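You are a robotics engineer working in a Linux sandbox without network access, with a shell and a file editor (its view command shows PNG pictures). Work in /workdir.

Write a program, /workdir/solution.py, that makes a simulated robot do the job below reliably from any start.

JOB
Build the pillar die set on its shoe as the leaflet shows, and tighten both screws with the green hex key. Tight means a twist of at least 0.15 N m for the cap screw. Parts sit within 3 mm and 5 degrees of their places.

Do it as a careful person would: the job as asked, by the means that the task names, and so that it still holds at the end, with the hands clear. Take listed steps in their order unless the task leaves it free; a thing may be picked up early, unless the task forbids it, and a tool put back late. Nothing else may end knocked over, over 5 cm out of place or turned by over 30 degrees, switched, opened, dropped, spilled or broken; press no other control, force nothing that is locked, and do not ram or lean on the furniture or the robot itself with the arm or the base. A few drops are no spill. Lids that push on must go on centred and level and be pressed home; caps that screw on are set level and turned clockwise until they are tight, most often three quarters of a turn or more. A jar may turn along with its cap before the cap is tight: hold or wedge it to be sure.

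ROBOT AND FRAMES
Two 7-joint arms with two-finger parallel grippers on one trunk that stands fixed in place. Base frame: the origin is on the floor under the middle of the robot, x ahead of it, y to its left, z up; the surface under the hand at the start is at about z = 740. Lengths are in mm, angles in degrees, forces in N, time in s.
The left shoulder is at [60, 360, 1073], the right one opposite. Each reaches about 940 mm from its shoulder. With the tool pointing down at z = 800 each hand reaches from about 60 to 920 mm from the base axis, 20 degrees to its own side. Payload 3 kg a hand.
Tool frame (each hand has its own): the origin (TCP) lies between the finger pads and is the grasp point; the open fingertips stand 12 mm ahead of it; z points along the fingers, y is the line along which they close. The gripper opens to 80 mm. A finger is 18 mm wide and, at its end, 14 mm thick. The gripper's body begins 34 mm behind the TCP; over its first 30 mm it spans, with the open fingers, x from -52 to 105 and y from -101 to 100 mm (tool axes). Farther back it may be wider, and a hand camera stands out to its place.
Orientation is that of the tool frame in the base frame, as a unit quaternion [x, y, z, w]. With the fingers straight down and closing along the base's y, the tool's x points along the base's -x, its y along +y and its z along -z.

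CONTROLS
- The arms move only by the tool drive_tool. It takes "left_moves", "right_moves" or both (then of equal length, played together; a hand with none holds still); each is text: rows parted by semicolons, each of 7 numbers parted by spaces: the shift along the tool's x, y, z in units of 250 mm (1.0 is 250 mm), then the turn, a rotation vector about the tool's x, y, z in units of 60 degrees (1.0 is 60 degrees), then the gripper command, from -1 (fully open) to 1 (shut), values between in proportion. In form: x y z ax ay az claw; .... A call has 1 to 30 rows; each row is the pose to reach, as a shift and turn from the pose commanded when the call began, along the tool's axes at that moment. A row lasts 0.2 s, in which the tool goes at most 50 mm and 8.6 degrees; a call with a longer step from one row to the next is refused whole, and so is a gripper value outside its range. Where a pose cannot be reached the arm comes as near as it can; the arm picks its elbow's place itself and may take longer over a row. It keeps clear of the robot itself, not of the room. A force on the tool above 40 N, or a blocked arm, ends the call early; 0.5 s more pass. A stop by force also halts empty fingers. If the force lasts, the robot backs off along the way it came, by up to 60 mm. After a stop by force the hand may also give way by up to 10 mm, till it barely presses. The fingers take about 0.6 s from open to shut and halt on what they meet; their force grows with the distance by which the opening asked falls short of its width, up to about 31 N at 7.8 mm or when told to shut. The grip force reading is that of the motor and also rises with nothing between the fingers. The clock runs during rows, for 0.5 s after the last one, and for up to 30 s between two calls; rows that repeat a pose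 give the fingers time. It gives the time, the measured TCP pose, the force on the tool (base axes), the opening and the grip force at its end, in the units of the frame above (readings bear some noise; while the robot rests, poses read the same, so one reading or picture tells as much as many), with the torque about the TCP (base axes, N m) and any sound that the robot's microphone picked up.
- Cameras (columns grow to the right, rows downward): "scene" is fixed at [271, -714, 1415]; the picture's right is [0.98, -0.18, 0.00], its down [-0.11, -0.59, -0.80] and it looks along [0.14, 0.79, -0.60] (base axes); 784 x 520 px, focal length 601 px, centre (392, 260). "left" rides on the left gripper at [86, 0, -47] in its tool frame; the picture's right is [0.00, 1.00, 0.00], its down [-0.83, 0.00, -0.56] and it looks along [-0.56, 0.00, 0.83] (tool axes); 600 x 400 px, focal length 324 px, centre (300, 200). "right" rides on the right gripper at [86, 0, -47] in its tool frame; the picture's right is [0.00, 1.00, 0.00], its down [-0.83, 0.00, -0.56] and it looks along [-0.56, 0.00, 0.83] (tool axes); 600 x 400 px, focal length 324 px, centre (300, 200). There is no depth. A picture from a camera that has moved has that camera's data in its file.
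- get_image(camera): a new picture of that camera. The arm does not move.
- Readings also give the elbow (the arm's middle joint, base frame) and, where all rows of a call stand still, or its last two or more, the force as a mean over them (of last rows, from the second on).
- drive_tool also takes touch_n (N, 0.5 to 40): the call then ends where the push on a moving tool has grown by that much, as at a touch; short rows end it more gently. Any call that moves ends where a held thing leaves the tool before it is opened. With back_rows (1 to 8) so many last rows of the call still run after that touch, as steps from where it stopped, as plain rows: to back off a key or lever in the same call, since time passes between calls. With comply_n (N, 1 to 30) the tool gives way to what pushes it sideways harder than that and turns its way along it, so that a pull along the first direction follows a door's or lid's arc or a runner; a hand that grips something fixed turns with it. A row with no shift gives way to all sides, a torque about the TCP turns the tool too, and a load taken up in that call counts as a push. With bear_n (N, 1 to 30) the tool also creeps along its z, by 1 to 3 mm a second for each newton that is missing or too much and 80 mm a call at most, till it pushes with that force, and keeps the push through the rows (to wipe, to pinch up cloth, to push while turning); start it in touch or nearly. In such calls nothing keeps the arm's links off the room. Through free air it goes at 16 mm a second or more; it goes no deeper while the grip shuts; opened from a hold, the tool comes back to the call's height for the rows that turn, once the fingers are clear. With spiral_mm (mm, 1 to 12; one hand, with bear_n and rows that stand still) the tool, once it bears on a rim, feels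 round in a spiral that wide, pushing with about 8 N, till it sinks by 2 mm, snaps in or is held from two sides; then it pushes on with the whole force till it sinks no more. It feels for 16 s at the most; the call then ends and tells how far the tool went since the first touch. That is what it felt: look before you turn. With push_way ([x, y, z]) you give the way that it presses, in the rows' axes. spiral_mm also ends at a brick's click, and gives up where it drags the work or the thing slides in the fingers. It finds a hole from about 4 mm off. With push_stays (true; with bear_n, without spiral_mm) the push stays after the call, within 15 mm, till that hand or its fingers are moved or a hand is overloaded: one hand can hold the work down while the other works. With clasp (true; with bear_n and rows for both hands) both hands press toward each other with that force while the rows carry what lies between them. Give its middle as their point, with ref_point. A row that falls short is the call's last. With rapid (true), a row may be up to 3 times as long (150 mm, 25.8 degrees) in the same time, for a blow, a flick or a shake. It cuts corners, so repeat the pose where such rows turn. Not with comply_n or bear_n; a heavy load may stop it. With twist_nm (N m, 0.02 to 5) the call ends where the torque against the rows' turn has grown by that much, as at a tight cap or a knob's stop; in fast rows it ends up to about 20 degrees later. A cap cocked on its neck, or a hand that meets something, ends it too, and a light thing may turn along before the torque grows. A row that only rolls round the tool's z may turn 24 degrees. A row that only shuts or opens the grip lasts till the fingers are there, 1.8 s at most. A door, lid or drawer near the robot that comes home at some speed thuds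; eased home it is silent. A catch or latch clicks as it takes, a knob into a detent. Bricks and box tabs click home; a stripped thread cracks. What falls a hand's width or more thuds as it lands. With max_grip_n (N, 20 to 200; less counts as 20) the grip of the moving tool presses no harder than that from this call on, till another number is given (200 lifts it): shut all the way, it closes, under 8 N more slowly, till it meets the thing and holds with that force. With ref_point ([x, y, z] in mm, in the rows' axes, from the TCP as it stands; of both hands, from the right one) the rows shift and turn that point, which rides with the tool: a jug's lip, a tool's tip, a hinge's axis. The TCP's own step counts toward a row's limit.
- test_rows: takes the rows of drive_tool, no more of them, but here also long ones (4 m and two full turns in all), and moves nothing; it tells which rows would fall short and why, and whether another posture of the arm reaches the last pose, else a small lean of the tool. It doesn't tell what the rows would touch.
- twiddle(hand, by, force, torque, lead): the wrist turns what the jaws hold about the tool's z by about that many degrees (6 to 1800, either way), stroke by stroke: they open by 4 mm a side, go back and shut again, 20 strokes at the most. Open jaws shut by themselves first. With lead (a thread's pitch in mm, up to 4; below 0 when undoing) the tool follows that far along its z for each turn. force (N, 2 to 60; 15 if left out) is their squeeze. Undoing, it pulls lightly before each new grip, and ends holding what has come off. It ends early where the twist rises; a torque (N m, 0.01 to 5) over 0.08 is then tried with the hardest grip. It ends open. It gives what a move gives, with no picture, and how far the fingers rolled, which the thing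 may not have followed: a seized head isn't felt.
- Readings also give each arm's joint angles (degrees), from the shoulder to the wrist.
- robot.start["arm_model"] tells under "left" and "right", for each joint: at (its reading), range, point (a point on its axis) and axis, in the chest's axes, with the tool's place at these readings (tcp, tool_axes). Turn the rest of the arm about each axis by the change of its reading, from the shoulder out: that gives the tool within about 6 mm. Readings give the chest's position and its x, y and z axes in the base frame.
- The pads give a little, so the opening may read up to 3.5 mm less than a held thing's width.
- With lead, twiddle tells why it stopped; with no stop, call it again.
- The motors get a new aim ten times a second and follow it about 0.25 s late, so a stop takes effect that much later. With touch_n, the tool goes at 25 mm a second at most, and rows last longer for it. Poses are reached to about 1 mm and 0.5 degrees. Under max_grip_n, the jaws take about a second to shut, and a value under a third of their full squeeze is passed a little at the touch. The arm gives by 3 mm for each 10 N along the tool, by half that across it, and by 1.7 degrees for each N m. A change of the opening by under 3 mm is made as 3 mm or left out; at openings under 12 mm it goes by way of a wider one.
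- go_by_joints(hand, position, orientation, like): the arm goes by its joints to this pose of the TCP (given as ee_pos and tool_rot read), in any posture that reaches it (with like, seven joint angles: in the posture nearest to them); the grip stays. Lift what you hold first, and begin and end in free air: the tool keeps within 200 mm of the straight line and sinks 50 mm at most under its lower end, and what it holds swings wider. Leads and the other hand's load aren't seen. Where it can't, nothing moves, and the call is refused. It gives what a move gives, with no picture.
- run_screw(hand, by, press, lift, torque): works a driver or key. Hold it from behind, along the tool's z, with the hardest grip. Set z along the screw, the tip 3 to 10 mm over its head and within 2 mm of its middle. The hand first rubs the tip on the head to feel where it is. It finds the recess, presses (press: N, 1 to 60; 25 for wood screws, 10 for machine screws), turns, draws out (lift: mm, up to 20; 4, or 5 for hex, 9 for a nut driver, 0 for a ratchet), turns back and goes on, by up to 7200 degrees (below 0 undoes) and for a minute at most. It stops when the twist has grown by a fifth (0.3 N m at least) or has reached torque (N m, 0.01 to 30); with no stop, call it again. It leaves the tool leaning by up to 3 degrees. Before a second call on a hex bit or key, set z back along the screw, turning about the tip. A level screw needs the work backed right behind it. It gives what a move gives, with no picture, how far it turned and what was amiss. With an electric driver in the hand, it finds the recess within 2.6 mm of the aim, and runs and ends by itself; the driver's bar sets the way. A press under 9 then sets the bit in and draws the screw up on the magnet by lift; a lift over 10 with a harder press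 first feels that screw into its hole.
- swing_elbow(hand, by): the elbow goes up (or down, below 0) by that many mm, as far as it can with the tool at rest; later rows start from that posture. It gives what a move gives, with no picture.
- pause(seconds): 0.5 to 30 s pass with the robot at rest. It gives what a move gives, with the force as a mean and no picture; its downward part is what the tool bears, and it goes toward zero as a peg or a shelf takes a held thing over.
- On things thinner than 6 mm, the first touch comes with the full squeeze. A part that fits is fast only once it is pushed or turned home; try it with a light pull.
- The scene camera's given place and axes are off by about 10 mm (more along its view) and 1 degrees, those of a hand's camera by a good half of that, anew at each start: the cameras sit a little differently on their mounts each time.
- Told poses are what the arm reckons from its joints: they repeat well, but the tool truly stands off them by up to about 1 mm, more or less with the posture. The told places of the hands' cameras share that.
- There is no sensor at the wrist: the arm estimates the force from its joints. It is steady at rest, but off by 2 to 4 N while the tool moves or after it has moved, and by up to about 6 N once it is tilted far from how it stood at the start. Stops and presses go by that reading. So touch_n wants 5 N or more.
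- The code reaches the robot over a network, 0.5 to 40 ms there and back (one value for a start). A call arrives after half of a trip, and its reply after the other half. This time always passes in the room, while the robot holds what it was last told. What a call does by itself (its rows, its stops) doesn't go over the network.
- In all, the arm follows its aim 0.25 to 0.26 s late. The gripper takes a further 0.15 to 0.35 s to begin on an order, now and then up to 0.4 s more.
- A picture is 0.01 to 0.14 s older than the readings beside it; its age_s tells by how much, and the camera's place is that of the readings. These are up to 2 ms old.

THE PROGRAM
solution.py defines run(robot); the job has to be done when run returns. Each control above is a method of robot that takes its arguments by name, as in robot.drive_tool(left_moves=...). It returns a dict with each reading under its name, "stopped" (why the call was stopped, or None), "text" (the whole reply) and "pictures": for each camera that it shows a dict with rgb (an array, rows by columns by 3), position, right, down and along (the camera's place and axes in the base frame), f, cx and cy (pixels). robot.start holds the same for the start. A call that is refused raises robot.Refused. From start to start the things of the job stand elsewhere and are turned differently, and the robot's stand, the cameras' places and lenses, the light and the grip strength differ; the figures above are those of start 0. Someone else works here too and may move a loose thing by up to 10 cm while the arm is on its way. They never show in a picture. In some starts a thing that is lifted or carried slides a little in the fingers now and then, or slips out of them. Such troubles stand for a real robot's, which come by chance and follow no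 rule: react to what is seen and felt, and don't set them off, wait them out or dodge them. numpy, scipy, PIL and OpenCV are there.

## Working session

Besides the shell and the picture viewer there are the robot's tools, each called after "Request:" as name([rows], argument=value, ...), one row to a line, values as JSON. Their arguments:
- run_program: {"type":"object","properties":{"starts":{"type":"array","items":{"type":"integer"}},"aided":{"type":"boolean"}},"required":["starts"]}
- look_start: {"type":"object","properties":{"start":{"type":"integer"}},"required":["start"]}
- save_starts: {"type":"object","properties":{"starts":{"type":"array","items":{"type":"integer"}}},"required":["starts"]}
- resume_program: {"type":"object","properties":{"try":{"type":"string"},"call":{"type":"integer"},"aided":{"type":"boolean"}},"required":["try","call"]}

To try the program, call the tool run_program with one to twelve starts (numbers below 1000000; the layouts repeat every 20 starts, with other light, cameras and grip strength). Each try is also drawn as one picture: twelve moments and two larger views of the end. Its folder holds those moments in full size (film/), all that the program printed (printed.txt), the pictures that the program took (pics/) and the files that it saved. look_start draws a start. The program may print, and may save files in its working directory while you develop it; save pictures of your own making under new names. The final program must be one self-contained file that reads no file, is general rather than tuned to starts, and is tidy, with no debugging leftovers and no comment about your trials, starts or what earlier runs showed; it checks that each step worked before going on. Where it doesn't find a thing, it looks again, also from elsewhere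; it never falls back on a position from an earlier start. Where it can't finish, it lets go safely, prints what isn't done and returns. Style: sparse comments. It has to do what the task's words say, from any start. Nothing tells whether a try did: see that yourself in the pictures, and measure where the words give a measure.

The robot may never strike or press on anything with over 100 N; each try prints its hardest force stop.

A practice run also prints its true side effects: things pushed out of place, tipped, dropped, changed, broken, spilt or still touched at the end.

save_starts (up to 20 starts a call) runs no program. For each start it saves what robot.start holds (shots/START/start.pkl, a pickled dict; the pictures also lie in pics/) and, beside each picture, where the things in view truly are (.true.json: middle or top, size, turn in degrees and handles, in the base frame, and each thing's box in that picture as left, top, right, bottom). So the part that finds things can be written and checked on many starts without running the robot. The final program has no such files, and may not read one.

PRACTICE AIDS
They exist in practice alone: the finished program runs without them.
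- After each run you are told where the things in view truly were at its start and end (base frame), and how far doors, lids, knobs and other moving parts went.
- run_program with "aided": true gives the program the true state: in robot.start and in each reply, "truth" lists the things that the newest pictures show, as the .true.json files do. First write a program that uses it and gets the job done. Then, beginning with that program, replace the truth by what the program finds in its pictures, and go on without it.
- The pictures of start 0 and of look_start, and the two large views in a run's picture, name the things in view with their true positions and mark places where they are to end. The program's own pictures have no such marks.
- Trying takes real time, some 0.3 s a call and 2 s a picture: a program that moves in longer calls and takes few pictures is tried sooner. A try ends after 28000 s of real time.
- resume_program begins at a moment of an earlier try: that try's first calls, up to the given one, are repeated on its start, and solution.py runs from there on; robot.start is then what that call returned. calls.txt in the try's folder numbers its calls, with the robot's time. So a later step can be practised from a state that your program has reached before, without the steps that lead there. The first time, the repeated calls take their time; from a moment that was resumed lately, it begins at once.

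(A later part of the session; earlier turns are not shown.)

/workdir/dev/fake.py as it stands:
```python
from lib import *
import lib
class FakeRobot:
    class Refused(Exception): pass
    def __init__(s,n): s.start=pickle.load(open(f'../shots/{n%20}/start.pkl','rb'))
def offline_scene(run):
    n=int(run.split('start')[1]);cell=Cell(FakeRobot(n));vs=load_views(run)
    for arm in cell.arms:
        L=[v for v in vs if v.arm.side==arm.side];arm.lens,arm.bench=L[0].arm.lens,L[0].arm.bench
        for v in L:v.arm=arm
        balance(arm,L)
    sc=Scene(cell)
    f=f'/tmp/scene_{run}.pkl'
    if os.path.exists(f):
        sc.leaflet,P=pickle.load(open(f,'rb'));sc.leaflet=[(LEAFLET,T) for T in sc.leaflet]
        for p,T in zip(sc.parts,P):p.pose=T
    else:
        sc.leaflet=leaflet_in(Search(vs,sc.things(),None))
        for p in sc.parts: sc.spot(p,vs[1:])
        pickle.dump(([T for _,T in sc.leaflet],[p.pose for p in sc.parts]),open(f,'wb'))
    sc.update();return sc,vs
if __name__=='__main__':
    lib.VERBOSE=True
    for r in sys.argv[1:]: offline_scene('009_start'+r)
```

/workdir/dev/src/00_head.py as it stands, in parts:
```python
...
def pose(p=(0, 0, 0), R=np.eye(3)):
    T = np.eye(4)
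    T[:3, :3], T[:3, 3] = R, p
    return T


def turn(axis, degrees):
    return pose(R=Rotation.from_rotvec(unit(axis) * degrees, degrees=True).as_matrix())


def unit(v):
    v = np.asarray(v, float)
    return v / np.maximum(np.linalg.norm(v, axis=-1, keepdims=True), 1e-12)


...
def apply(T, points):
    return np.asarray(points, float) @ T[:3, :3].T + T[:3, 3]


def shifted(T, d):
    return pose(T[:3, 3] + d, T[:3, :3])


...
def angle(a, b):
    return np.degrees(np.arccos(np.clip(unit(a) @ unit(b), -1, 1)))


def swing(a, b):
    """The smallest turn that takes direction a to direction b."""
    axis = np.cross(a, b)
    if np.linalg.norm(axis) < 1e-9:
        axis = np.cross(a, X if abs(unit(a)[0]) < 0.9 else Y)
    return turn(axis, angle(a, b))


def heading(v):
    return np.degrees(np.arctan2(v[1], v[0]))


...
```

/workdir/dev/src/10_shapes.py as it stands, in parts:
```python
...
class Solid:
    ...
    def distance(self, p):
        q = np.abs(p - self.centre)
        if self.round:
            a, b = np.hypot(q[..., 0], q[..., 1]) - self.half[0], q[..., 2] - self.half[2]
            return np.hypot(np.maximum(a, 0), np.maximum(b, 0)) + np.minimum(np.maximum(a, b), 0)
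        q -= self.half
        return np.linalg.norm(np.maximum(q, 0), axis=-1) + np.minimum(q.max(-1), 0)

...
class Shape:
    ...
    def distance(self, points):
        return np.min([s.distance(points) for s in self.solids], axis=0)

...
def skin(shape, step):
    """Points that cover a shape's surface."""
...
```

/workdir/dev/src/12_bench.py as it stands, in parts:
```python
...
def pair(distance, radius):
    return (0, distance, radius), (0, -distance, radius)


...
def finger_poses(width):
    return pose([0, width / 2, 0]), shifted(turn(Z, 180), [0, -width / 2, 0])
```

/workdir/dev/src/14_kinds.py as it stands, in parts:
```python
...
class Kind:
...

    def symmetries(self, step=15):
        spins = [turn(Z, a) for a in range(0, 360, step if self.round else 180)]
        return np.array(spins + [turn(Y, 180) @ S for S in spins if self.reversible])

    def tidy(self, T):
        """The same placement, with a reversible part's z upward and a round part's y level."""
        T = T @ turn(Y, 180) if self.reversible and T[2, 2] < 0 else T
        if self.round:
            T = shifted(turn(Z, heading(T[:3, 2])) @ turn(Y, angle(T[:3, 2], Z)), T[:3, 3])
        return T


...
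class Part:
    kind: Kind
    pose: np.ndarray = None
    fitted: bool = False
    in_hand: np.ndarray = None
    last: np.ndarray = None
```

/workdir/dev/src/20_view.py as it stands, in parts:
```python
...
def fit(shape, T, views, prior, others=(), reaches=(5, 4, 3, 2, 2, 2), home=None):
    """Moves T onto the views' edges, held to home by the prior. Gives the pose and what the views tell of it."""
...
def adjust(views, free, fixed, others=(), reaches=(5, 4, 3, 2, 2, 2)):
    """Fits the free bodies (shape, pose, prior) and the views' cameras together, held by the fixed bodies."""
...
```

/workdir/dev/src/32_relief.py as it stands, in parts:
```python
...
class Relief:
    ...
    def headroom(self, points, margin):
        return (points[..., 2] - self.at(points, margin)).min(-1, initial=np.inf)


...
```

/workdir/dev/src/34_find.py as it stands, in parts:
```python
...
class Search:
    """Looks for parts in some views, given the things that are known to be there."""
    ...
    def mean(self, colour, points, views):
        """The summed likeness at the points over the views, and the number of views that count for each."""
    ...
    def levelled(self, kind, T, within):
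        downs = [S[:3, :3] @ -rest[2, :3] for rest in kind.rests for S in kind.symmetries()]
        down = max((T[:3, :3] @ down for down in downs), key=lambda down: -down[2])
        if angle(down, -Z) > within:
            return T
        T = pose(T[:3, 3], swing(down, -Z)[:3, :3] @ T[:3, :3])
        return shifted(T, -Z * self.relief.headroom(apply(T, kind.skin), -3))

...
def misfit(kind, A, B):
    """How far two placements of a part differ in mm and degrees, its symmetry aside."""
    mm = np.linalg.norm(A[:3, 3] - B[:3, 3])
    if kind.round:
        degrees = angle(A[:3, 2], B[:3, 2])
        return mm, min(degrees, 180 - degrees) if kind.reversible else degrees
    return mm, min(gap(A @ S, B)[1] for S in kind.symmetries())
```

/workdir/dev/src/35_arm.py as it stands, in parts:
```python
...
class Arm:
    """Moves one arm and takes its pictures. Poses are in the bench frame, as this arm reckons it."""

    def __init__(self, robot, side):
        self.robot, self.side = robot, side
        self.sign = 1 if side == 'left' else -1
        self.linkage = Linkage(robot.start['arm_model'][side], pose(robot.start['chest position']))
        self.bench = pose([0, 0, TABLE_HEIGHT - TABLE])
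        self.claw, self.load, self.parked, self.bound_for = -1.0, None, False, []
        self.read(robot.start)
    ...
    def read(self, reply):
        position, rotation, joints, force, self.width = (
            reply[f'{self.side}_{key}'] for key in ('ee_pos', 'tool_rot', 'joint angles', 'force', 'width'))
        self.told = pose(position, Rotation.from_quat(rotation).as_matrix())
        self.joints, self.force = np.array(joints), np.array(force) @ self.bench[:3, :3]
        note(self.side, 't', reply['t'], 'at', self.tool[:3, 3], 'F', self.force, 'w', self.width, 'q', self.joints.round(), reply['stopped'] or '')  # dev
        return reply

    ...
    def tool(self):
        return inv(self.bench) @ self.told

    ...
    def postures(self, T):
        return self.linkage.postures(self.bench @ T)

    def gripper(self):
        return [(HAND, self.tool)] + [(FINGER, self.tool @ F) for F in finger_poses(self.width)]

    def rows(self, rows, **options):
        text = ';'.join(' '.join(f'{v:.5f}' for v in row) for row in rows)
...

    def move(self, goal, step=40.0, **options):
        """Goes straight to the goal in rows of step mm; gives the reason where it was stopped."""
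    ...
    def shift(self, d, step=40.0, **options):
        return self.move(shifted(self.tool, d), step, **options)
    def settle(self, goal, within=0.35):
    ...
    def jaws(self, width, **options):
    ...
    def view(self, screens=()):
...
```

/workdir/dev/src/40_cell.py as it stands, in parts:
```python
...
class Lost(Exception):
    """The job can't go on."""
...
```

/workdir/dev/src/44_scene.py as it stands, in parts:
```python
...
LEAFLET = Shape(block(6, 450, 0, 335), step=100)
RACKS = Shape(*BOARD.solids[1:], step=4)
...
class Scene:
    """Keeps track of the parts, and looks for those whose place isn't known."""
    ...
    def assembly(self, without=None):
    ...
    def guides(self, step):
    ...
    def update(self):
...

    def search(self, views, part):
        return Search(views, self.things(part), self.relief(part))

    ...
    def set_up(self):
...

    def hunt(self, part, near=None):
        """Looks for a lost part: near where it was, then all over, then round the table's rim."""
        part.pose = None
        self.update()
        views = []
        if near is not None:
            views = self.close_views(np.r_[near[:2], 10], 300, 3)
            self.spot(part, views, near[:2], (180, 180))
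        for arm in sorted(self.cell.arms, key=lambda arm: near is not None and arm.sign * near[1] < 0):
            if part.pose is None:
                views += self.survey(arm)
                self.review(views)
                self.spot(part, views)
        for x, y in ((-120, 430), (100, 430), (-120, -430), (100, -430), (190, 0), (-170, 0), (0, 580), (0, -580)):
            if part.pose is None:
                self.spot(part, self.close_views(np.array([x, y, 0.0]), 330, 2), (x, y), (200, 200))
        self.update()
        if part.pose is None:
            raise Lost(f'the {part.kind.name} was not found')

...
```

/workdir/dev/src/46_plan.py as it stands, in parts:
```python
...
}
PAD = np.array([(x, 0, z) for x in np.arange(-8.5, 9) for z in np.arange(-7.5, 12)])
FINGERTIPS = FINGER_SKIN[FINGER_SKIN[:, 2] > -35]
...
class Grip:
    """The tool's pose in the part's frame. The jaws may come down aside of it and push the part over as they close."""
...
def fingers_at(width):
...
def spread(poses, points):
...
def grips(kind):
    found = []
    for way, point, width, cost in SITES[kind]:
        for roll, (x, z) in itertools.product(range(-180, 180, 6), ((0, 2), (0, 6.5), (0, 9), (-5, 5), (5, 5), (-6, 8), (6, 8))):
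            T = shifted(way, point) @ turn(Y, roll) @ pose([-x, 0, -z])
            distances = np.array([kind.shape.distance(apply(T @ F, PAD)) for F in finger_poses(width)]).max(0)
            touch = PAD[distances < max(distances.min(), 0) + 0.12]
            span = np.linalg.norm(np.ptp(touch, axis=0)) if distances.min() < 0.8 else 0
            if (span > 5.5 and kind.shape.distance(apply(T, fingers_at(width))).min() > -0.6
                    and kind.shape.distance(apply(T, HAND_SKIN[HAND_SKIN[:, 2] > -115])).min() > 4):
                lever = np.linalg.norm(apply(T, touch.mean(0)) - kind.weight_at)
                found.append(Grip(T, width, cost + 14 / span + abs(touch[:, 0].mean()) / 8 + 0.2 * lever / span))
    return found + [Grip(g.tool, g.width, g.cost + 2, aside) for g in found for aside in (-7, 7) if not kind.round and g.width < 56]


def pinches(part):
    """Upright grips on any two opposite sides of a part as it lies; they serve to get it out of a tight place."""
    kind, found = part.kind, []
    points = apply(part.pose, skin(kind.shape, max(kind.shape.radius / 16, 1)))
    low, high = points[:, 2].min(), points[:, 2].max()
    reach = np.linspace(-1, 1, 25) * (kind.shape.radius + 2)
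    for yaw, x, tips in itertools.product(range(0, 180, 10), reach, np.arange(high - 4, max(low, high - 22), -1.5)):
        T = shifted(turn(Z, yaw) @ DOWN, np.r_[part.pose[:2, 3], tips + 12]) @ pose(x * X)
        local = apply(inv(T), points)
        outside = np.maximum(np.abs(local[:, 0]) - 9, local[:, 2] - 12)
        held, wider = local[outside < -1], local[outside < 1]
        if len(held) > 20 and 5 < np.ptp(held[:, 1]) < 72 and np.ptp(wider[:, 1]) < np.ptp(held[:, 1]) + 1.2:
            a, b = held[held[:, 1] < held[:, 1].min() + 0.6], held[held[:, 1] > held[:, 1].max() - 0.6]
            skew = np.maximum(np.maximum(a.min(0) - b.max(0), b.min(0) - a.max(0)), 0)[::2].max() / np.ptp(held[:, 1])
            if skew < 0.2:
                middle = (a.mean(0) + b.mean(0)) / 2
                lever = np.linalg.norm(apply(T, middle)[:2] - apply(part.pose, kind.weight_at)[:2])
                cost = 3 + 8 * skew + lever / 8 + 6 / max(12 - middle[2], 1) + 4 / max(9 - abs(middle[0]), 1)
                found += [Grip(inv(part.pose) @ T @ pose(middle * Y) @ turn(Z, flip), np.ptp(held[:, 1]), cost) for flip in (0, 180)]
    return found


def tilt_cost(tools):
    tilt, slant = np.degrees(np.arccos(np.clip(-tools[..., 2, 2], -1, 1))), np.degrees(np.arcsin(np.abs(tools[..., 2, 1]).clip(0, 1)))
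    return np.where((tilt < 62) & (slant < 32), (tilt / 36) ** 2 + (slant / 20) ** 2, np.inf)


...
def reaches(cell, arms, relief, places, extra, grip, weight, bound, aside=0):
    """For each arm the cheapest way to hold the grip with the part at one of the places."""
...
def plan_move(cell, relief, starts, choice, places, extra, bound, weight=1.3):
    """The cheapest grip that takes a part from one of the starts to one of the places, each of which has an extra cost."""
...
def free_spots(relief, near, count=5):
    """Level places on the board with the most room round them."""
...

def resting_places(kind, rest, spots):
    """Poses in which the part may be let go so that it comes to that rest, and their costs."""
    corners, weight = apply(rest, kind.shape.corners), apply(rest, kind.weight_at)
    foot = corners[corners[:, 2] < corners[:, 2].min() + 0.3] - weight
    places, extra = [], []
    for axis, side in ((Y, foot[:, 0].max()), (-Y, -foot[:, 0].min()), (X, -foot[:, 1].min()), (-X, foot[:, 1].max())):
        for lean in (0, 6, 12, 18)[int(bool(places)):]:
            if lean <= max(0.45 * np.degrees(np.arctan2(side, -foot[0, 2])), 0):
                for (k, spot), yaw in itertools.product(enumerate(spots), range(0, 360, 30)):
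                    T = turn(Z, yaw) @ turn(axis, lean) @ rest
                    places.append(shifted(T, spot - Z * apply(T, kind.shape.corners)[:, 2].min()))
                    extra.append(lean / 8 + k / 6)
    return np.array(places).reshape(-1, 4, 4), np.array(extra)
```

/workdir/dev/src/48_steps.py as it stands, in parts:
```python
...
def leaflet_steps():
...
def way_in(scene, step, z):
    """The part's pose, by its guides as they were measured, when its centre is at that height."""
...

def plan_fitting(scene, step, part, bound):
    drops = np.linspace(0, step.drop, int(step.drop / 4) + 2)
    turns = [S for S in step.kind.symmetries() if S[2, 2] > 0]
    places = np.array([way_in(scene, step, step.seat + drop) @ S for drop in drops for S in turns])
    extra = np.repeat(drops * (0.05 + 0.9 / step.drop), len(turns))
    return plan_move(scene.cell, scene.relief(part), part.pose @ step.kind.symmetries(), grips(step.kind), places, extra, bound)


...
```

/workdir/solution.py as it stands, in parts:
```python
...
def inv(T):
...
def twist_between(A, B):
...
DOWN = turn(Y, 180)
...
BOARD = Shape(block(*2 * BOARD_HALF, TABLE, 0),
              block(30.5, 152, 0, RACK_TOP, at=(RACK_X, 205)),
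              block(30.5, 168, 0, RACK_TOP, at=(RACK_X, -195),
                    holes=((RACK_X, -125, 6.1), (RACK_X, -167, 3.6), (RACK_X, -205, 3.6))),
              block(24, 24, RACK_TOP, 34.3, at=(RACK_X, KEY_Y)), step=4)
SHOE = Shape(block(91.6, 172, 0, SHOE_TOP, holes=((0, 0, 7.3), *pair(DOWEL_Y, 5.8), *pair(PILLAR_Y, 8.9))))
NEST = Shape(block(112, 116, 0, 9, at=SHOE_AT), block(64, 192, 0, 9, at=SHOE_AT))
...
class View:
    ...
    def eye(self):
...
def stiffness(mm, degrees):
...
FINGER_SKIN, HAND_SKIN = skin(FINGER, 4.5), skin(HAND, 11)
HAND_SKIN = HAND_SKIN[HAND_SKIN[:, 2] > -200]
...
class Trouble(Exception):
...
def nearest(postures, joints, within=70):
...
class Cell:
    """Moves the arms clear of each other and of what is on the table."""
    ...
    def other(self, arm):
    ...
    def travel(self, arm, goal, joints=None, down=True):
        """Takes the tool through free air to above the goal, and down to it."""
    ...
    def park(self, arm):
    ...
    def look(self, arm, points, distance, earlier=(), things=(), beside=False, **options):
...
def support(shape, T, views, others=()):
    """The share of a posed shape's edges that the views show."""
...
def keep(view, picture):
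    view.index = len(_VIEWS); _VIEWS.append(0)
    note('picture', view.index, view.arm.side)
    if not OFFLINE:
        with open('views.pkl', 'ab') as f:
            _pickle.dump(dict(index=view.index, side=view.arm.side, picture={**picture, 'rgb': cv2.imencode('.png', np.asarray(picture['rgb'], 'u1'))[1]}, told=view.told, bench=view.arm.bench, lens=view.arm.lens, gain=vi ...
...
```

```bash
cd /workdir/dev && python3 - <<'EOF'
p='src/46_plan.py';s=open(p).read()
s=s.replace("distances = np.array([kind.shape.distance(apply(T @ F, PAD)) for F in finger_poses(width)]).max(0)","distances = np.max([kind.shape.distance(apply(T, PAD + side * width / 2 * Y)) for side in (-1, 1)], axis=0)")
open(p,'w').write(s)
EOF
sed -i '2,3d' plan1.py
export OMP_NUM_THREADS=1 TH=6.8; (timeout 570 python3 plan1.py 40 41 43 46 48 > /tmp/a.txt 2>&1 &  timeout 570 python3 plan1.py 50 53 55 56 59 > /tmp/b.txt 2>&1; wait); cat /tmp/a.txt /tmp/b.txt | cut -c1-140
```

```text
== 40
cap screw      [ 123. -115.    5.]  82 none 0.8s
      set down  6.2 r g5.9 w30 pick 6.0   0/  20 o44 place 0.2   0/  80 z6 t82 1.0s
cap screw      [111. 111.   5.]  82 none 0.2s
      set down  7.0 l g3.0 w 7 pick 6.7  -2/  47 o12 place 0.3  -2/-150 z5 t82 0.5s
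== 41
blue top plate [77. 13.  7.]   0 none 0.5s
      set down  8.8 l g4.9 w52 pick 8.6   0/ -90 o57 place 0.2   0/ -90 z8 t0 1.4s
cap screw      [ -20. -301.   -6.]  82 none 0.4s
      set down  9.1 r g8.8 w 9 pick 9.0   0/  90 o23 place 0.2   0/ -60 z6 t82 1.5s
cap screw      [ 139. -209.   -0.] 116 none 0.2s
      set down none 2.4s
== 43
die button     [-150.  128.   -1.]  90  8.2 r g1.7 w22 pick 4.5  48/-178 o36 place 3.7 -42/  90 z38 t0 0.7s
      set down  6.4 r g0.7 w22 pick 1.9 -24/   2 o36 place 4.5  54/ 150 z12 t12 1.6s
cap screw      [  73. -138.    6.]  82 none 0.5s
      set down  2.5 r g2.0 w13 pick 2.4  -2/ 173 o27 place 0.1  -2/ -30 z5 t82 0.4s
cap screw      [140.  59.  -1.] 115 none 0.2s
      set down  4.4 l g3.0 w13 pick 3.2   1/  14 o27 place 1.3 -32/ -90 z5 t82 0.6s
== 46
cap screw      [ -15. -161.    5.]  82 none 0.4s
      set down  2.3 r g2.0 w13 pick 2.2  -2/  90 o27 place 0.1  -2/  60 z5 t82 0.4s
cap screw      [ 137. -174.   -1.] 111 none 0.1s
      set down  8.6 r g7.1 w15 pick 8.4   0/  20 o23 place 0.2   0/  80 z12 t111 1.9s
== 48
punch          [-154. -264.   -4.]  85  7.5 l g1.9 w18 pick 3.5  31/ 169 o32 place 4.0 -54/ 180 z84 t0 0.4s
cap screw      [137.  90.  -7.]  82 none 0.2s
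      set down  7.4 l g7.0 w29 pick 7.2   0/  -0 o43 place 0.1   0/  30 z6 t82 1.2s
== 50
blue top plate [92. -0.  7.]   0 none 1.2s
      set down  9.0 r g5.0 w52 pick 8.7   0/  90 o57 place 0.3   0/  90 z8 t0 1.3s
punch          [-153. -263.   -4.]  84  7.0 l g1.9 w18 pick 4.1  42/-178 o32 place 2.9 -42/-165 z84 t0 1.1s
cap screw      [-154. -228.   -7.]  82 11.5 r g2.5 w13 pick 8.2  46/ 113 o18 place 3.3 -36/-120 z111 t0 1.0s
      set down  4.5 r g3.0 w13 pick 4.4  -2/ 113 o21 place 0.1  -2/  -0 z5 t82 0.6s
cap screw      [ -60. -146.    5.]  82 none 0.2s
      set down  2.6 r g2.2 w13 pick 2.4  -8/  86 o27 place 0.2  -8/  60 z5 t82 0.4s
== 53
die button     [-151.  119.   -1.]  90  8.5 l g1.7 w22 pick 4.6  48/ 180 o36 place 3.9 -42/ -90 z38 t0 0.7s
      set down  6.2 r g0.7 w22 pick 1.7 -24/ 180 o36 place 4.5  48/  90 z13 t18 1.8s
cap screw      [ -74. -198.    5.]  82  7.6 r g2.5 w13 pick 4.3  46/  -2 o27 place 3.3 -36/-120 z111 t0 0.5s
cap screw      [  37. -181.    5.]  82 none 0.2s
      set down  2.4 r g2.0 w13 pick 2.3  -2/ -95 o27 place 0.1  -2/ -30 z5 t82 0.4s
== 55
cap screw      [-102.  -18.    5.]  82  7.8 l g2.5 w13 pick 5.8  52/-164 o27 place 1.9 -30/-120 z108 t0 0.6s
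cap screw      [  21. -117.    5.]  82 none 0.2s
      set down none 1.7s
== 56
stripper bridg [ -96. -318.    4.]  92  7.1 r g2.3 w76 pick 4.8  50/ -94 o80 place 2.3 -42/ 180 z43 t0 0.5s
cap screw      [-117. -164.    5.]  82  7.6 l g2.5 w13 pick 4.7  46/ -89 o27 place 2.9 -36/-120 z111 t0 0.6s
cap screw      [ 156. -214.   -7.]  82 none 0.2s
      set down none 1.7s
== 59
cap screw      [  77. -299.   -1.] 117 none 0.3s
      set down none 2.1s
cap screw      [  25. -153.    5.]  82 none 0.2s
      set down  6.2 r g5.7 w30 pick 6.0   0/ 140 o44 place 0.2   0/  80 z6 t82 0.9s
```

```bash
cd /workdir/dev && python3 - <<'EOF'
p='src/46_plan.py';s=open(p).read()
s=s.replace("((0, 2), (0, 6.5), (0, 9), (-5, 5), (5, 5), (-6, 8), (6, 8))):","OFFSETS):")
s=s.replace("PAD = np.array","OFFSETS = (0, 2), (0, 6.5), (0, 9), (0, 12.5), (-5, 5), (5, 5), (-6, 8), (6, 8)\nPAD = np.array")
s=s.replace('''                found.append(Grip(T, width, cost + 14 / span + abs(touch[:, 0].mean()) / 8 + 0.2 * lever / span))''',
'''                depth = np.minimum(9 - np.abs(touch[:, 0]), 12 - touch[:, 2]).max()
                found.append(Grip(T, width, cost + 14 / span + 4 / depth - 0.5 + abs(touch[:, 0].mean()) / 8 + 0.2 * lever / span))''')
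a=s.index('def pinches');b=s.index('def tilt_cost')
s=s[:a]+'''def pinches(kind, place):
    """Grips on any two opposite sides of a part as it lies; they serve to get it out of a tight place."""
    points, found = apply(place, skin(kind.shape, max(kind.shape.radius / 14, 1.2))), []
    low, high = points[:, 2].min(), points[:, 2].max()
    for yaw, tilt in itertools.product(range(0, 180, 10), (0, -12, 12, -26, 26)):
        R = turn(Z, yaw) @ turn(Y, tilt) @ DOWN
        for x, tips in itertools.product(np.linspace(-1, 1, 19) * (kind.shape.radius + 2), np.arange(high - 4, max(low, high - 20), -1.5)):
            T = shifted(R, np.r_[place[:2, 3] + x * unit(R[:2, 0]), tips + 12 * -R[2, 2] + 9 * abs(R[2, 0])])
            local = apply(inv(T), points)
            outside = np.maximum(np.abs(local[:, 0]) - 9, local[:, 2] - 12)
            held = local[outside < -1]
            width = np.ptp(held[:, 1]) if len(held) > 20 else 0
            if 5 < width < 72 and np.ptp(local[outside < 1, 1]) < width + 1.2:
                a, b = held[held[:, 1] < held[:, 1].min() + 0.6], held[held[:, 1] > held[:, 1].max() - 0.6]
                skew = np.maximum(np.maximum(a.min(0) - b.max(0), b.min(0) - a.max(0)), 0)[::2].max() / width
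                middle = (a.mean(0) + b.mean(0)) / 2
                lever = np.linalg.norm(apply(T, middle)[:2] - apply(place, kind.weight_at)[:2])
                cost = 2 + 10 * skew + lever / 8 + 6 / max(12 - middle[2], 1) + 4 / max(9 - abs(middle[0]), 1)
                found += [Grip(inv(place) @ T @ pose(middle * Y) @ turn(Z, flip), width, cost) for flip in (0, 180) if skew < 0.25]
    return found


'''+s[b:]
a=s.index('def resting_places')
s=s[:a]+'''def grounded(kind, T):
    return pose(-Z * (kind.shape.corners @ T[2, :3]).min(), T[:3, :3])


def leaning(kind, rest):
    """Turns in which the part may be let go so that it comes to that rest, with their costs."""
    corners = apply(rest, kind.shape.corners)
    foot = corners[corners[:, 2] < corners[:, 2].min() + 0.3] - apply(rest, kind.weight_at)
    sides = (Y, foot[:, 0].max()), (-Y, -foot[:, 0].min()), (X, -foot[:, 1].min()), (-X, foot[:, 1].max())
    return [(rest, 0)] + [(turn(axis, lean) @ rest, lean / 8) for axis, side in sides for lean in (6, 12, 18)
                          if lean <= 0.45 * np.degrees(np.arctan2(side, -foot[0, 2]))]
'''
open(p,'w').write(s)
p='src/48_steps.py';s=open(p).read()
a=s.index('def plan_fitting')
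s=s[:a]+'''def plan_fitting(scene, step, relief, starts, bound):
    drops = np.linspace(0, step.drop, int(step.drop / 4) + 2)
    turns = [S for S in step.kind.symmetries() if S[2, 2] > 0]
    places = np.array([way_in(scene, step, step.seat + drop) @ S for drop in drops for S in turns])
    extra = np.repeat(drops * (0.05 + 0.9 / step.drop), len(turns))
    return plan_move(scene.cell, relief, alike(step.kind, starts), grips(step.kind), places, extra, bound)


def alike(kind, poses):
    return (np.reshape(poses, (-1, 1, 4, 4)) @ kind.symmetries()).reshape(-1, 4, 4)


def onward_costs(scene, step, relief, places, worst=15):
    """What it would cost to fit the part from each of the places; inf where it has no room."""
    room = relief.headroom(spread(places, step.kind.skin), 8) > -0.5
    costs = np.where(room, worst, np.inf)
    plan = room.any() and plan_fitting(scene, step, relief, places[room][::5], worst)
    for k in np.flatnonzero(room) if plan else ():
        pick = reaches(scene.cell, [plan.arm], relief, alike(step.kind, places[k]), plan.grip.cost, plan.grip, 1, worst - plan.place.cost)
        costs[k] = pick[plan.arm].cost + plan.place.cost
    return costs


def plan_setting_down(scene, step, part, bound):
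    """A move to a free place on the board from which the part is easier to fit. Its cost includes the fitting."""
    relief, kind, places, extra = scene.relief(part), part.kind, [], []
    frames = np.array([shifted(turn(Z, yaw), spot) for spot in free_spots(relief, part.pose[:3, 3]) for yaw in range(0, 360, 30)])
    start, present = max(itertools.product(alike(kind, part.pose), kind.rests), key=lambda pair: pair[0][2, :3] @ pair[1][2, :3])
    for rest in kind.rests if len(frames) else ():
        if rest is present or kind.steady(rest):
            onward = onward_costs(scene, step, relief, frames @ grounded(kind, rest))
            as_it_lies = [(rest @ swing(start[2, :3], rest[2, :3]), 2.5)] if rest is present else []
            for T, cost in leaning(kind, rest) + as_it_lies:
                places.append(frames @ grounded(kind, T))
                extra.append(onward + cost + np.arange(len(frames)) / 100)
    if places:
        places, extra = np.concatenate(places), np.concatenate(extra)
        return (plan_move(scene.cell, relief, alike(kind, start), grips(kind), places, extra, bound, 1)
                or bound > 25 and plan_move(scene.cell, relief, start[None], pinches(kind, start), places, extra, bound, 1) or None)


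def plan_step(scene, step, parts):
    """Which of the parts to take and how, and whether that move fits it or only sets it down."""
    best, bound = None, 14
    for part in parts:
        plan = plan_fitting(scene, step, scene.relief(part), part.pose, bound)
        if plan:
            best, bound = (part, plan, True), plan.cost
    bound = bound - 1.5 if best else 32
    for part in parts if bound > 6 else ():
        plan = plan_setting_down(scene, step, part, bound)
        if plan:
            best, bound = (part, plan, False), plan.cost
    return best
'''
open(p,'w').write(s)
p='src/14_kinds.py';s=open(p).read()
s=s.replace('''    def symmetries(self''','''    def steady(self, rest):
        """Whether the part is worth putting down so: not on its head, and not on a slender end."""
        return rest[2, 2] > -0.3 and not (self.round and rest[2, 2] > 0.9 and self.shape.solids[-1].half[0] < 9)

    def symmetries(self''')
open(p,'w').write(s)
EOF
cat > plan1.py <<'EOF'
from fake import *
def show(pl):
    if pl is None: return 'none'
    t=lambda T:'%3.0f/%4.0f'%(angle(T[:3,2],-Z)*np.sign(T[2,0]+1e-6),heading(-T[:3,0]))
    return '%4.1f %s g%.1f w%2.0f pick %.1f %s o%2.0f place %.1f %s %s t%.0f'%(pl.cost,pl.arm.side[0],pl.grip.cost,pl.grip.width,pl.pick.cost,t(pl.pick.tool),pl.pick.opening,pl.place.cost,t(pl.place.tool),pl.place.part[:3,3].round().astype(int),angle(pl.place.part[:3,2],Z))
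if __name__=='__main__':
  for r in sys.argv[1:]:
    sc,vs=offline_scene('009_start'+r);print('==',r)
    for st in leaflet_steps():
      c=[p for p in sc.parts if p.kind is st.kind and not p.fitted]
      for k in range(3):
        t0=time.time();res=plan_step(sc,st,c)
        if res is None: print(st,'NONE',[p.pose[:3,3].round() for p in c]);p=c[0];break
        p,pl,final=res
        if k or not final or pl.cost>float(os.environ.get('TH',0)): print('%-10s'%st.kind.name[:10],p.pose[:3,3].round().astype(int),'%3.0f'%angle(p.pose[:3,2],Z),'fit' if final else 'SET',show(pl),'%.0fs'%(time.time()-t0))
        if final: break
        p.pose=p.kind.tidy(Search([],[],sc.relief(p)).levelled(p.kind,pl.place.part,60));sc.update()
      p.pose=way_in(sc,st,st.seat);p.fitted=True;sc.update()
EOF
export OMP_NUM_THREADS=1 TH=6.8; (timeout 570 python3 plan1.py 40 41 43 46 48 > /tmp/a.txt 2>&1 &  timeout 570 python3 plan1.py 50 53 55 56 59 > /tmp/b.txt 2>&1; wait); cat /tmp/a.txt /tmp/b.txt | cut -c1-140
```

```text
== 40
cap screw  [ 123 -115    5]  82 SET 14.1 r g4.8 w30 pick 4.9   0/  20 o44 place 9.1   0/ 133 [ -18 -166    5] t82 4s
cap screw  [ -18 -166    5]  82 fit  8.5 l g3.2 w13 pick 5.5  46/-150 o27 place 3.0 -36/-120 [-25  27 111] t0 2s
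cap screw  [111 111   5]  82 SET 16.2 l g3.7 w 7 pick 7.4  -2/  47 o12 place 8.8  -2/  60 [ 17 233   5] t82 2s
cap screw  [ 17 233   5]  82 fit  8.3 l g3.2 w13 pick 5.1  46/  60 o27 place 3.2 -36/ 120 [-25 -27 111] t0 1s
== 41
blue top p [77 13  7]   0 SET  9.9 l g5.1 w52 pick 8.8   0/ -90 o57 place 1.1  -0/ -59 [ 17 163   7] t0 6s
blue top p [ 17 163   7]   0 fit  1.0 l g0.7 w52 pick 0.8   0/ -60 o66 place 0.2   0/ -90 [-25   0  84] t0 0s
cap screw  [ -20 -301   -6]  82 SET 16.0 r g7.1 w 9 pick 7.3   0/  90 o23 place 8.7  -0/  99 [ -88 -236    5] t82 5s
cap screw  [ -88 -236    5]  82 fit  7.9 l g3.2 w13 pick 6.0  52/-150 o27 place 1.9 -30/-120 [-25  27 108] t0 2s
cap screw on the right NONE [array([ 139., -209.,   -0.])]
== 43
die button [-150  128   -1]  90 fit  8.3 r g1.8 w22 pick 4.6  48/-178 o36 place 3.7 -42/  90 [-25   0  38] t0 8s
cap screw  [  73 -138    6]  82 SET 12.4 r g2.4 w13 pick 2.8  -2/ 173 o27 place 9.7  -2/ 180 [  17 -199    5] t82 2s
cap screw  [  17 -199    5]  82 fit  8.5 l g3.2 w13 pick 5.1  40/ 180 o27 place 3.4 -42/-120 [-25  27 111] t0 2s
cap screw  [140  59  -1] 115 SET 14.4 l g3.4 w13 pick 3.6   1/  14 o27 place 10.9 -32/  60 [ 17 233   5] t82 1s
cap screw  [ 17 233   5]  82 fit  8.5 l g3.3 w13 pick 4.6 -34/-120 o27 place 3.9  48/ -90 [-25 -27 111] t0 1s
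== 46
cap screw  [ -15 -161    5]  82 SET 11.9 r g2.4 w13 pick 2.6  -2/  90 o27 place 9.3  -2/-150 [ -50 -166    5] t82 2s
cap screw  [ -50 -166    5]  82 fit  8.6 l g3.2 w13 pick 5.6  46/-150 o27 place 3.1 -36/-120 [-25  27 111] t0 2s
cap screw  [ 137 -174   -1] 111 SET 19.6 r g6.1 w15 pick 7.4   0/  20 o23 place 12.2   0/-156 [  -1 -241   11] t111 7s
cap screw  [  -1 -241    5]  82 fit  8.8 r g3.2 w13 pick 5.8  46/-120 o27 place 3.1 -36/ 120 [-25 -27 111] t0 1s
== 48
punch      [-154 -264   -4]  85 fit  7.7 l g2.0 w18 pick 3.6  31/ 169 o32 place 4.0 -54/ 180 [-25   0  84] t0 1s
cap screw  [137  90  -7]  82 SET 15.0 l g5.9 w29 pick 6.1   0/  -0 o43 place 8.8   0/ 140 [ 17 198   5] t82 3s
cap screw  [ 17 198   5]  82 fit  8.2 l g3.2 w13 pick 5.1  46/  60 o27 place 3.1 -36/ 120 [-25 -27 111] t0 1s
== 50
blue top p [92  0  7]   0 fit  6.9 r g2.9 w52 pick 6.7  -0/  90 o71 place 0.2   0/  90 [-25   0  84] t0 1s
punch      [-153 -263   -4]  84 fit  7.1 l g2.0 w18 pick 4.2  42/-178 o32 place 2.9 -42/-165 [-25   0  84] t0 1s
cap screw  [-154 -228   -7]  82 fit 12.2 r g3.2 w13 pick 8.9  46/ 113 o18 place 3.3 -36/-120 [-25  27 111] t0 2s
cap screw  [ -60 -146    5]  82 SET 12.0 r g2.8 w13 pick 3.1  -8/  86 o27 place 8.9  -8/ -60 [ -88 -190    5] t82 1s
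cap screw  [ -88 -190    5]  82 fit  8.1 r g3.2 w13 pick 5.1  46/ -60 o27 place 3.0 -36/ 120 [-25 -27 111] t0 1s
== 53
die button [-151  119   -1]  90 fit  8.6 l g1.8 w22 pick 4.7  48/ 180 o36 place 3.9 -42/ -90 [-25   0  38] t0 9s
cap screw  [ -74 -198    5]  82 fit  8.2 r g3.2 w13 pick 4.9  46/  -2 o27 place 3.3 -36/-120 [-25  27 111] t0 2s
cap screw  [  37 -181    5]  82 SET 11.9 r g2.4 w13 pick 2.7  -2/ -95 o27 place 9.3  -2/  90 [   8 -215    5] t82 1s
cap screw  [   8 -215    5]  82 fit  8.8 r g3.3 w13 pick 4.6  34/  90 o27 place 4.2 -48/ 105 [-25 -27 111] t0 1s
== 55
cap screw  [-102  -18    5]  82 fit  8.4 l g3.2 w13 pick 6.5  52/-164 o27 place 1.9 -30/-120 [-25  27 108] t0 3s
cap screw  [  21 -117    5]  82 SET 16.0 l g6.1 w15 pick 6.5  12/  -0 o29 place 9.5  12/-127 [ -53 -166    5] t82 3s
cap screw  [ -53 -166    5]  82 fit  8.5 r g3.2 w13 pick 5.0  40/ -90 o27 place 3.5 -42/ 120 [-25 -27 111] t0 1s
== 56
stripper b [ -96 -318    4]  92 fit  7.1 r g2.3 w76 pick 4.8  50/ -94 o80 place 2.3 -42/ 180 [-25   0  43] t0 1s
cap screw  [-117 -164    5]  82 fit  8.3 l g3.2 w13 pick 5.3  46/ -89 o27 place 2.9 -36/-120 [-25  27 111] t0 2s
cap screw  [ 156 -214   -7]  82 SET 20.4 r g7.6 w28 pick 11.3  12/  10 o33 place 9.1  12/  92 [  17 -205    5] t82 4s
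cap screw  [  17 -205    5]  82 fit  8.7 l g3.2 w13 pick 5.0  40/-150 o27 place 3.7 -42/ 120 [-25 -27 111] t0 1s
== 59
cap screw  [  77 -299   -1] 117 SET 18.2 r g5.5 w 7 pick 9.3  47/ -65 o15 place 8.9  10/ -90 [ -72 -248    5] t82 3s
cap screw  [ -72 -248    5]  82 fit  8.1 r g3.2 w13 pick 5.8  52/ -90 o27 place 2.3 -30/-120 [-25  27 108] t0 2s
cap screw  [  25 -153    5]  82 SET 20.6 r g6.1 w28 pick 10.1   8/ 124 o33 place 10.4 -12/ 120 [ -18 -201    6] t88 1s
cap screw  [ -18 -201    5]  82 fit  8.8 l g3.2 w13 pick 5.5  46/-150 o27 place 3.3 -36/ 120 [-25 -27 111] t0 1s
```

```bash
cd /workdir/dev && cat > src/50_job.py <<'EOF'
# ---------------------------------------------------------------- taking, fitting and putting down

class Job:
    def __init__(self, robot):
        self.cell = Cell(robot)
        self.scene = Scene(self.cell)
        self.steps = leaflet_steps()

    def hover(self, arm, T, reach):
        self.cell.travel(arm, T, nearest(arm.postures(T), reach.joints))

    def take(self, part, plan):
        arm, scene, shape = plan.arm, self.scene, part.kind.shape
        arm.jaws(plan.pick.opening)
        self.hover(arm, shifted(plan.pick.tool, 50 * Z), plan.pick)
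        views = [arm.view(self.cell.other(arm).gripper())]
        others = [(BOARD, np.eye(4))] + scene.things(part)
        T = fit(shape, plan.pick.part, views, stiffness([2, 2, 0.5], [1.5, 1.5, 4]), others, (7, 5, 4, 3, 2, 2))[0]
        note('sighted', part.kind.name, round(support(shape, T, views, others), 2), twist_between(plan.pick.part, T) * [1, 1, 1, 57.3, 57.3, 57.3])  # dev
        if support(shape, T, views, others) < 0.3 or misfit(part.kind, T, plan.pick.part)[0] > 5:
            scene.forget(part)
            raise Trouble(f'the {part.kind.name} is not where it was')
        goal = T @ inv(plan.pick.part) @ plan.pick.tool
        goal = shifted(goal, (plan.pick.tool[2, 3] - goal[2, 3]) / 2 * Z)
        arm.move(shifted(goal, 30 * Z), 15)
        stopped = arm.move(shifted(goal, 5 * Z), 5, touch_n=7) or arm.move(goal, 1.5, touch_n=6)
        if stopped and arm.tool[2, 3] > goal[2, 3] + 2.5:
            scene.forget(part)
            raise Trouble(f'something is in the way at the {part.kind.name}')
        if stopped:
            goal[2, 3] = arm.tool[2, 3] + 0.5
        arm.settle(goal)
        arm.jaws(0)
        part.in_hand = inv(arm.tool) @ T
        part.in_hand[1, 3] = (inv(plan.grip.tool))[1, 3]
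        scene.forget(part)
        note('gripped', part.kind.name, 'want', round(plan.grip.width, 1), 'got', arm.width, 'off', twist_between(goal, arm.tool)[:3])  # dev
        if not -4.5 < arm.width - plan.grip.width < 2.5:
            arm.jaws(plan.pick.opening)
            raise Trouble(f'the {part.kind.name} was not gripped')
        arm.load, part.width = part, arm.width
        if arm.shift(22 * Z, 6):
            raise Trouble(f'the {part.kind.name} could not be lifted')
        self.check_held(arm)

    def check_held(self, arm):
        part = arm.load
        if arm.width < max(part.width - 6, 2):
            arm.load, part.last = None, arm.tool[:3, 3]
            raise Trouble(f'the {part.kind.name} slipped out')

    def let_go(self, arm, opening, rise):
        part, arm.load = arm.load, None
        part.pose = arm.tool @ part.in_hand
        arm.jaws(max(opening, arm.width + 5))
        arm.rest()
        arm.shift(12 * Z, 4)
        arm.shift(rise * Z, 25)

    def watch(self, arm, points, earlier):
        """A view of the points from the other hand, from the side."""
        things = self.scene.assembly() + arm.gripper()
        return self.cell.look(self.cell.other(arm), points, 250, earlier, things, beside=True, pitches=(-36, -24, -12, 0))

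    def gauge(self, arm, views, guides=()):
        """Measures how the part sits in the hand, and where its guides stand."""
        part, scene = arm.load, self.scene
        shape, around = part.kind.shape, scene.assembly()
        loose = [thing for thing in scene.things() if not any(thing[1] is T for _, T in around)]
        prior = stiffness([2.5, 0.8, 2.5], [1, 5, 1], arm.tool)

        def tried(x, z, roll):
            T = arm.tool @ shifted(turn(Y, roll), [x, 0, z]) @ part.in_hand
            T = fit(shape, T, views, prior, around, (8, 6, 4, 3, 2))[0]
            return support(shape, T, views, around), T

        best = tried(0, 0, 0)
        note('   in hand', round(best[0], 2), twist_between(part.in_hand, inv(arm.tool) @ best[1]) * [1, 1, 1, 57.3, 57.3, 57.3])  # dev
        if best[0] < 0.6:
            others = [tried(*start) for start in itertools.product((-5, 0, 5), (-5, 0, 5, 10), (-24, -10, 0, 10, 24))]
            best = max([(best[0] + 0.04, best[1])] + others, key=first)
        free = [(shape, best[1], prior)] + [(p.kind.shape, p.pose, stiffness([0.6, 0.6, 0.3], 0.7)) for p in guides]
        fixed = [thing for thing in around if not any(thing[1] is p.pose for p in guides)]
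        T, *poses = adjust(views, free, fixed + [(BOARD, np.eye(4))], loose[1:], (4, 3, 2, 2, 2))
        note('   gauged', [round(support(shape, T, [v], around), 2) for v in views], twist_between(part.in_hand, inv(arm.tool) @ T) * [1, 1, 1, 57.3, 57.3, 57.3], 'guides', [twist_between(p.pose, G) * [1, 1, 1, 57.3, 57.3, 57.3] for p, G in zip(guides, poses)])  # dev
        sketch(views, [(shape, T)] + [(p.kind.shape, G) for p, G in zip(guides, poses)] + fixed)  # dev
        for guide, G in zip(guides, poses):
            guide.pose = G
        change = misfit(part.kind, part.in_hand, inv(arm.tool) @ T)
        part.in_hand = inv(arm.tool) @ T
        return change

    def insert(self, step, part, plan):
        arm, scene, cell = plan.arm, self.scene, self.cell
        watcher, release = cell.other(arm), plan.place.part[2, 3]
        spin = inv(way_in(scene, step, release)) @ plan.place.part

        def tool_at(z):
            return way_in(scene, step, z) @ spin @ inv(part.in_hand)

        def height():
            return (arm.tool @ part.in_hand)[2, 3]

        self.hover(arm, tool_at(step.entry + 20), plan.place)
        self.check_held(arm)
        arm.bound_for = [plan.place.joints, arm.joints]
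        own = [arm.view()]
        mouth = apply(way_in(scene, step, step.entry), part.kind.skin[part.kind.skin[:, 2] < part.kind.bottom + 12])
        side = self.watch(arm, np.vstack([mouth, mouth + 20 * Z])[::3], own)
        mm, degrees = self.gauge(arm, own + side, scene.guides(step))
        for attempt in range(3):
            arm.move(tool_at(step.entry + 5), 10, touch_n=8)
            if attempt or mm > 2.5 or degrees > 2.5:
                self.check_held(arm)
                self.gauge(arm, [arm.view()] + [watcher.view(arm.gripper()) for _ in side], scene.guides(step))
            arm.settle(tool_at(step.entry + 3))
            room = cell.relief.headroom(apply(tool_at(release), np.vstack([fingers_at(arm.width), HAND_SKIN])), 1)
            lowest = release + max(1.2 - room, -PROBE if release < step.seat + 0.5 else 0)
            stopped = arm.move(tool_at(lowest), 2.5, touch_n=7)
            note('lowered', step, 'to', round(height(), 1), 'aim', round(lowest, 1), 'F', arm.force, stopped, 'off', twist_between(tool_at(height()), arm.tool)[:2])  # dev
            self.check_held(arm)
            if height() < max(lowest, step.seat) + 3:
                break
            if attempt:
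                arm.rows([[0] * 6 + [arm.claw]] * 2, bear_n=9, spiral_mm=4, push_way=(-arm.tool[2, :3]).tolist())
                note('spiralled to', round(height(), 1), arm.said)  # dev
                if height() < step.entry - 5:
                    break
        self.let_go(arm, plan.place.opening, step.entry - step.seat + 15)
        views = [arm.view()] + [watcher.view(arm.gripper()) for _ in side]
        arm.bound_for = []
        self.confirm(step, part, views)

    def confirm(self, step, part, views):
        """Checks in the views that the part has come to its seat."""
        scene, shape = self.scene, part.kind.shape
        around = scene.assembly() + [(BOARD, np.eye(4))]
        adjust(views, [], around, [(shape, way_in(scene, step, step.seat))], (3, 2, 2))
        tries = []
        for z in np.arange(step.seat - 6, step.entry + 1, 3):
            T = fit(shape, way_in(scene, step, z), views, stiffness([0.8, 0.8, 2], 1.5), around, (3, 3, 2))[0]
            tries.append((support(shape, T, views, around), T))
        merit, T = max(tries, key=first)
        T = adjust(views, [(shape, T, stiffness([0.8, 0.8, 2], 1.5))], around, (), (3, 2, 2))[0]
        note('confirm', step, round(merit, 2), T[:3, 3], 'lean', T[:2, 2] * 57.3, 'yaw', round(heading(T[:3, 0]), 1), 'profile', [(int(T[2, 3].round()), round(float(m), 2)) for m, T in tries[:7]])  # dev
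        sketch(views, [(shape, T)] + around)  # dev
        part.pose, part.fitted, step.part = T, True, part
        scene.update()

    def set_down(self, part, plan):
        arm = plan.arm
        self.hover(arm, shifted(plan.place.part @ inv(part.in_hand), 30 * Z), plan.place)
        self.check_held(arm)
        self.gauge(arm, [arm.view()])
        goal = plan.place.part @ inv(part.in_hand)
        goal = shifted(goal, Z * max(0.6 - apply(goal, fingers_at(plan.place.opening))[:, 2].min(), 0))
        if arm.move(shifted(goal, 4 * Z), 5, touch_n=7) or arm.move(goal, 1.5, touch_n=6):
            arm.shift(0.6 * Z)
        self.let_go(arm, plan.place.opening, 40)
        self.scene.update()
        self.scene.forget(part)

    def build(self, step):
        scene = self.scene
        for _ in range(8):
            parts = [p for p in scene.parts if p.kind is step.kind and not p.fitted]
            try:
                for part in parts:
                    if part.pose is None:
                        scene.hunt(part)
                choice = plan_step(scene, step, parts)
                if choice is None:
                    raise Lost(f'there is no room to take the {step.kind.name}')
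                part, plan, fits = choice
                note('PLAN', step, part.pose[:3, 3], 'fit' if fits else 'SET DOWN', show(plan))  # dev
                self.take(part, plan)
                if fits:
                    return self.insert(step, part, plan)
                self.set_down(part, plan)
            except Trouble as trouble:
                note('TROUBLE', trouble)  # dev
                self.recover()
        raise Lost(f'the {step} would not go in')

    def recover(self):
        for arm in self.cell.arms:
            arm.bound_for = []
            if arm.load:
                raise Lost('held')
            if arm.tool[2, 3] < 150:
                arm.shift(50 * Z, 20)


PROBE = 3
EOF
python3 - <<'EOF'
p='src/14_kinds.py';s=open(p).read()
s=s.replace("    last: np.ndarray = None","    width: float = 0\n    last: np.ndarray = None")
open(p,'w').write(s)
p='src/35_arm.py';s=open(p).read()
s=s.replace("        self.joints, self.force =","        self.said = reply['text']\n        self.joints, self.force =")
open(p,'w').write(s)
p='src/44_scene.py';s=open(p).read()
s=s.replace('''    def search(self, views''','''    def forget(self, part):
        part.last, part.pose = part.pose[:3, 3], None
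        self.update()

    def search(self, views''')
s=s.replace('''    def hunt(self, part, near=None):
        """Looks for a lost part: near where it was, then all over, then round the table's rim."""
        part.pose = None
        self.update()
        views = []
''','''    def hunt(self, part):
        """Looks for a lost part: near where it was, then all over, then round the table's rim."""
        views, near = [], part.last
''')
open(p,'w').write(s)
EOF
cat > hooks.py <<'EOF'
import pickle as _pickle, time as _time, traceback as _tb, base64 as _b64, zlib as _zlib
np.set_printoptions(precision=2, suppress=True, linewidth=300, legacy='1.25')
_LOG = None
_VIEWS = []
_T0 = _time.time()
_CALLS = [0]
def note(*a):
    global _LOG
    if OFFLINE:
        if VERBOSE: print(*a)
        return
    if _LOG is None: _LOG = open('log.txt', 'a', buffering=1)
    print('%6.1f c%d' % (_time.time() - _T0, _CALLS[0]), *a, file=_LOG)
def keep(view, picture):
    view.index = len(_VIEWS); _VIEWS.append(0)
    note('picture', view.index, view.arm.side)
    if not OFFLINE:
        with open('views.pkl', 'ab') as f:
            _pickle.dump(dict(index=view.index, side=view.arm.side, picture={**picture, 'rgb': cv2.imencode('.png', np.asarray(picture['rgb'], 'u1'))[1]}, told=view.told, bench=view.arm.bench, lens=view.arm.lens, gain=view.arm.gain, width=view.arm.width, screens=[T for _, T in view.screens]), f)
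def _shapes():
    return {**{k.name: k.shape for k in SITES}, 'shoe': SHOE, 'board': BOARD, 'racks': RACKS, 'nest': NEST, 'leaflet': LEAFLET}
def sketch(views, bodies):
    if OFFLINE: return
    names = {id(s): n for n, s in _shapes().items()}
    with open('sketch.pkl', 'ab') as f:
        _pickle.dump(([(v.index, v.camera) for v in views], [(names[id(s)], T) for s, T in bodies]), f)
def dump(name, obj):
    if not OFFLINE: _pickle.dump(obj, open(name, 'wb'))
def show(pl):
    if pl is None: return 'none'
    t=lambda T:'%3.0f/%4.0f'%(angle(T[:3,2],-Z)*np.sign(T[2,0]+1e-6),heading(-T[:3,0]))
    return '%4.1f %s g%.1f w%2.0f pick %.1f %s o%2.0f place %.1f %s %s t%.0f'%(pl.cost,pl.arm.side[0],pl.grip.cost,pl.grip.width,pl.pick.cost,t(pl.pick.tool),pl.pick.opening,pl.place.cost,t(pl.place.tool),pl.place.part[:3,3].round().astype(int),angle(pl.place.part[:3,2],Z))
class _Counted:
    def __init__(s, robot, start=None):
        s._r = robot; s.Refused = robot.Refused; s.start = start or robot.start
    def __getattr__(s, n):
        f = getattr(s._r, n)
        def call(**k):
            _CALLS[0] += 1
            return f(**k)
        return call
def _plain(o): return {k: v for k, v in vars(o).items() if k not in ('robot', 'linkage', 'kind', 'load', 'guide', 'part', 'cell', 'scene', 'steps', 'parts', 'leaflet')}
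def checkpoint(job, label=''):
    if OFFLINE: return
    start = dict(job.cell.robot.start); start['pictures'] = {k: {**p, 'rgb': None} for k, p in start['pictures'].items()}
    P = job.scene.parts
    st = dict(start=start, calls=_CALLS[0], views=len(_VIEWS), arms=[_plain(a) for a in job.cell.arms], parts=[_plain(p) for p in P], scene=_plain(job.scene), job=_plain(job),
              leaflet=[T for _, T in job.scene.leaflet], steps=[P.index(s.part) if s.part else None for s in job.steps])
    dump('state_%04d.pkl' % _CALLS[0], st); note('CHECKPOINT', _CALLS[0], label)
def restored(robot, st):
    job = Job(_Counted(robot, st['start'])); _CALLS[0] = st['calls']; _VIEWS.extend([0] * st['views'])
    for o, d in [*zip(job.cell.arms, st['arms']), *zip(job.scene.parts, st['parts']), (job.scene, st['scene']), (job, st['job'])]: vars(o).update(d)
    job.scene.leaflet = [(LEAFLET, T) for T in st['leaflet']]
    for s, k in zip(job.steps, st['steps']): s.part = None if k is None else job.scene.parts[k]
    job.scene.update()
    return job
OFFLINE = False
VERBOSE = False
RESUME = None
UPTO = 99
EOF
cat > t_job.py <<'EOF'
def run(robot):
    try:
        if RESUME:
            job = restored(robot, _pickle.loads(_zlib.decompress(_b64.b64decode(RESUME))))
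        else:
            job = Job(_Counted(robot))
            job.scene.set_up()
        for step in job.steps[:UPTO]:
            if step.part is None:
                checkpoint(job, str(step))
                job.build(step)
        checkpoint(job, 'built')
        for arm in job.cell.arms: job.cell.park(arm)
    except Exception:
        note(_tb.format_exc()); print('FAILED')
EOF
cat > build.py <<'EOF'
import glob,sys,os,re,base64,zlib
d=os.path.dirname(os.path.abspath(__file__))
files=sorted(glob.glob(d+'/src/*.py'))
src='\n\n\n'.join(open(f).read().strip('\n') for f in files)+'\n'
if len(sys.argv)>1 and sys.argv[1]=='final':
    src=''.join(l for l in src.splitlines(True) if not l.rstrip().endswith('# dev'))
else:
    src+='\n\n'+open(d+'/hooks.py').read()
    for extra in sys.argv[1:]:
        if extra.endswith('.pkl'): src+='\nRESUME = %r\n'%base64.b64encode(zlib.compress(open(extra,'rb').read())).decode()
        elif '=' in extra: src+='\n'+extra+'\n'
        else: src+='\n\n'+open(extra).read()
compile(src,'solution.py','exec')
open(d+'/../solution.py','w').write(src)
print(src.count('\n'),'lines')
EOF
sed -i '/^def show(pl)/,+3d' plan1.py
python3 build.py t_job.py UPTO=5
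```

```text
1805 lines
```

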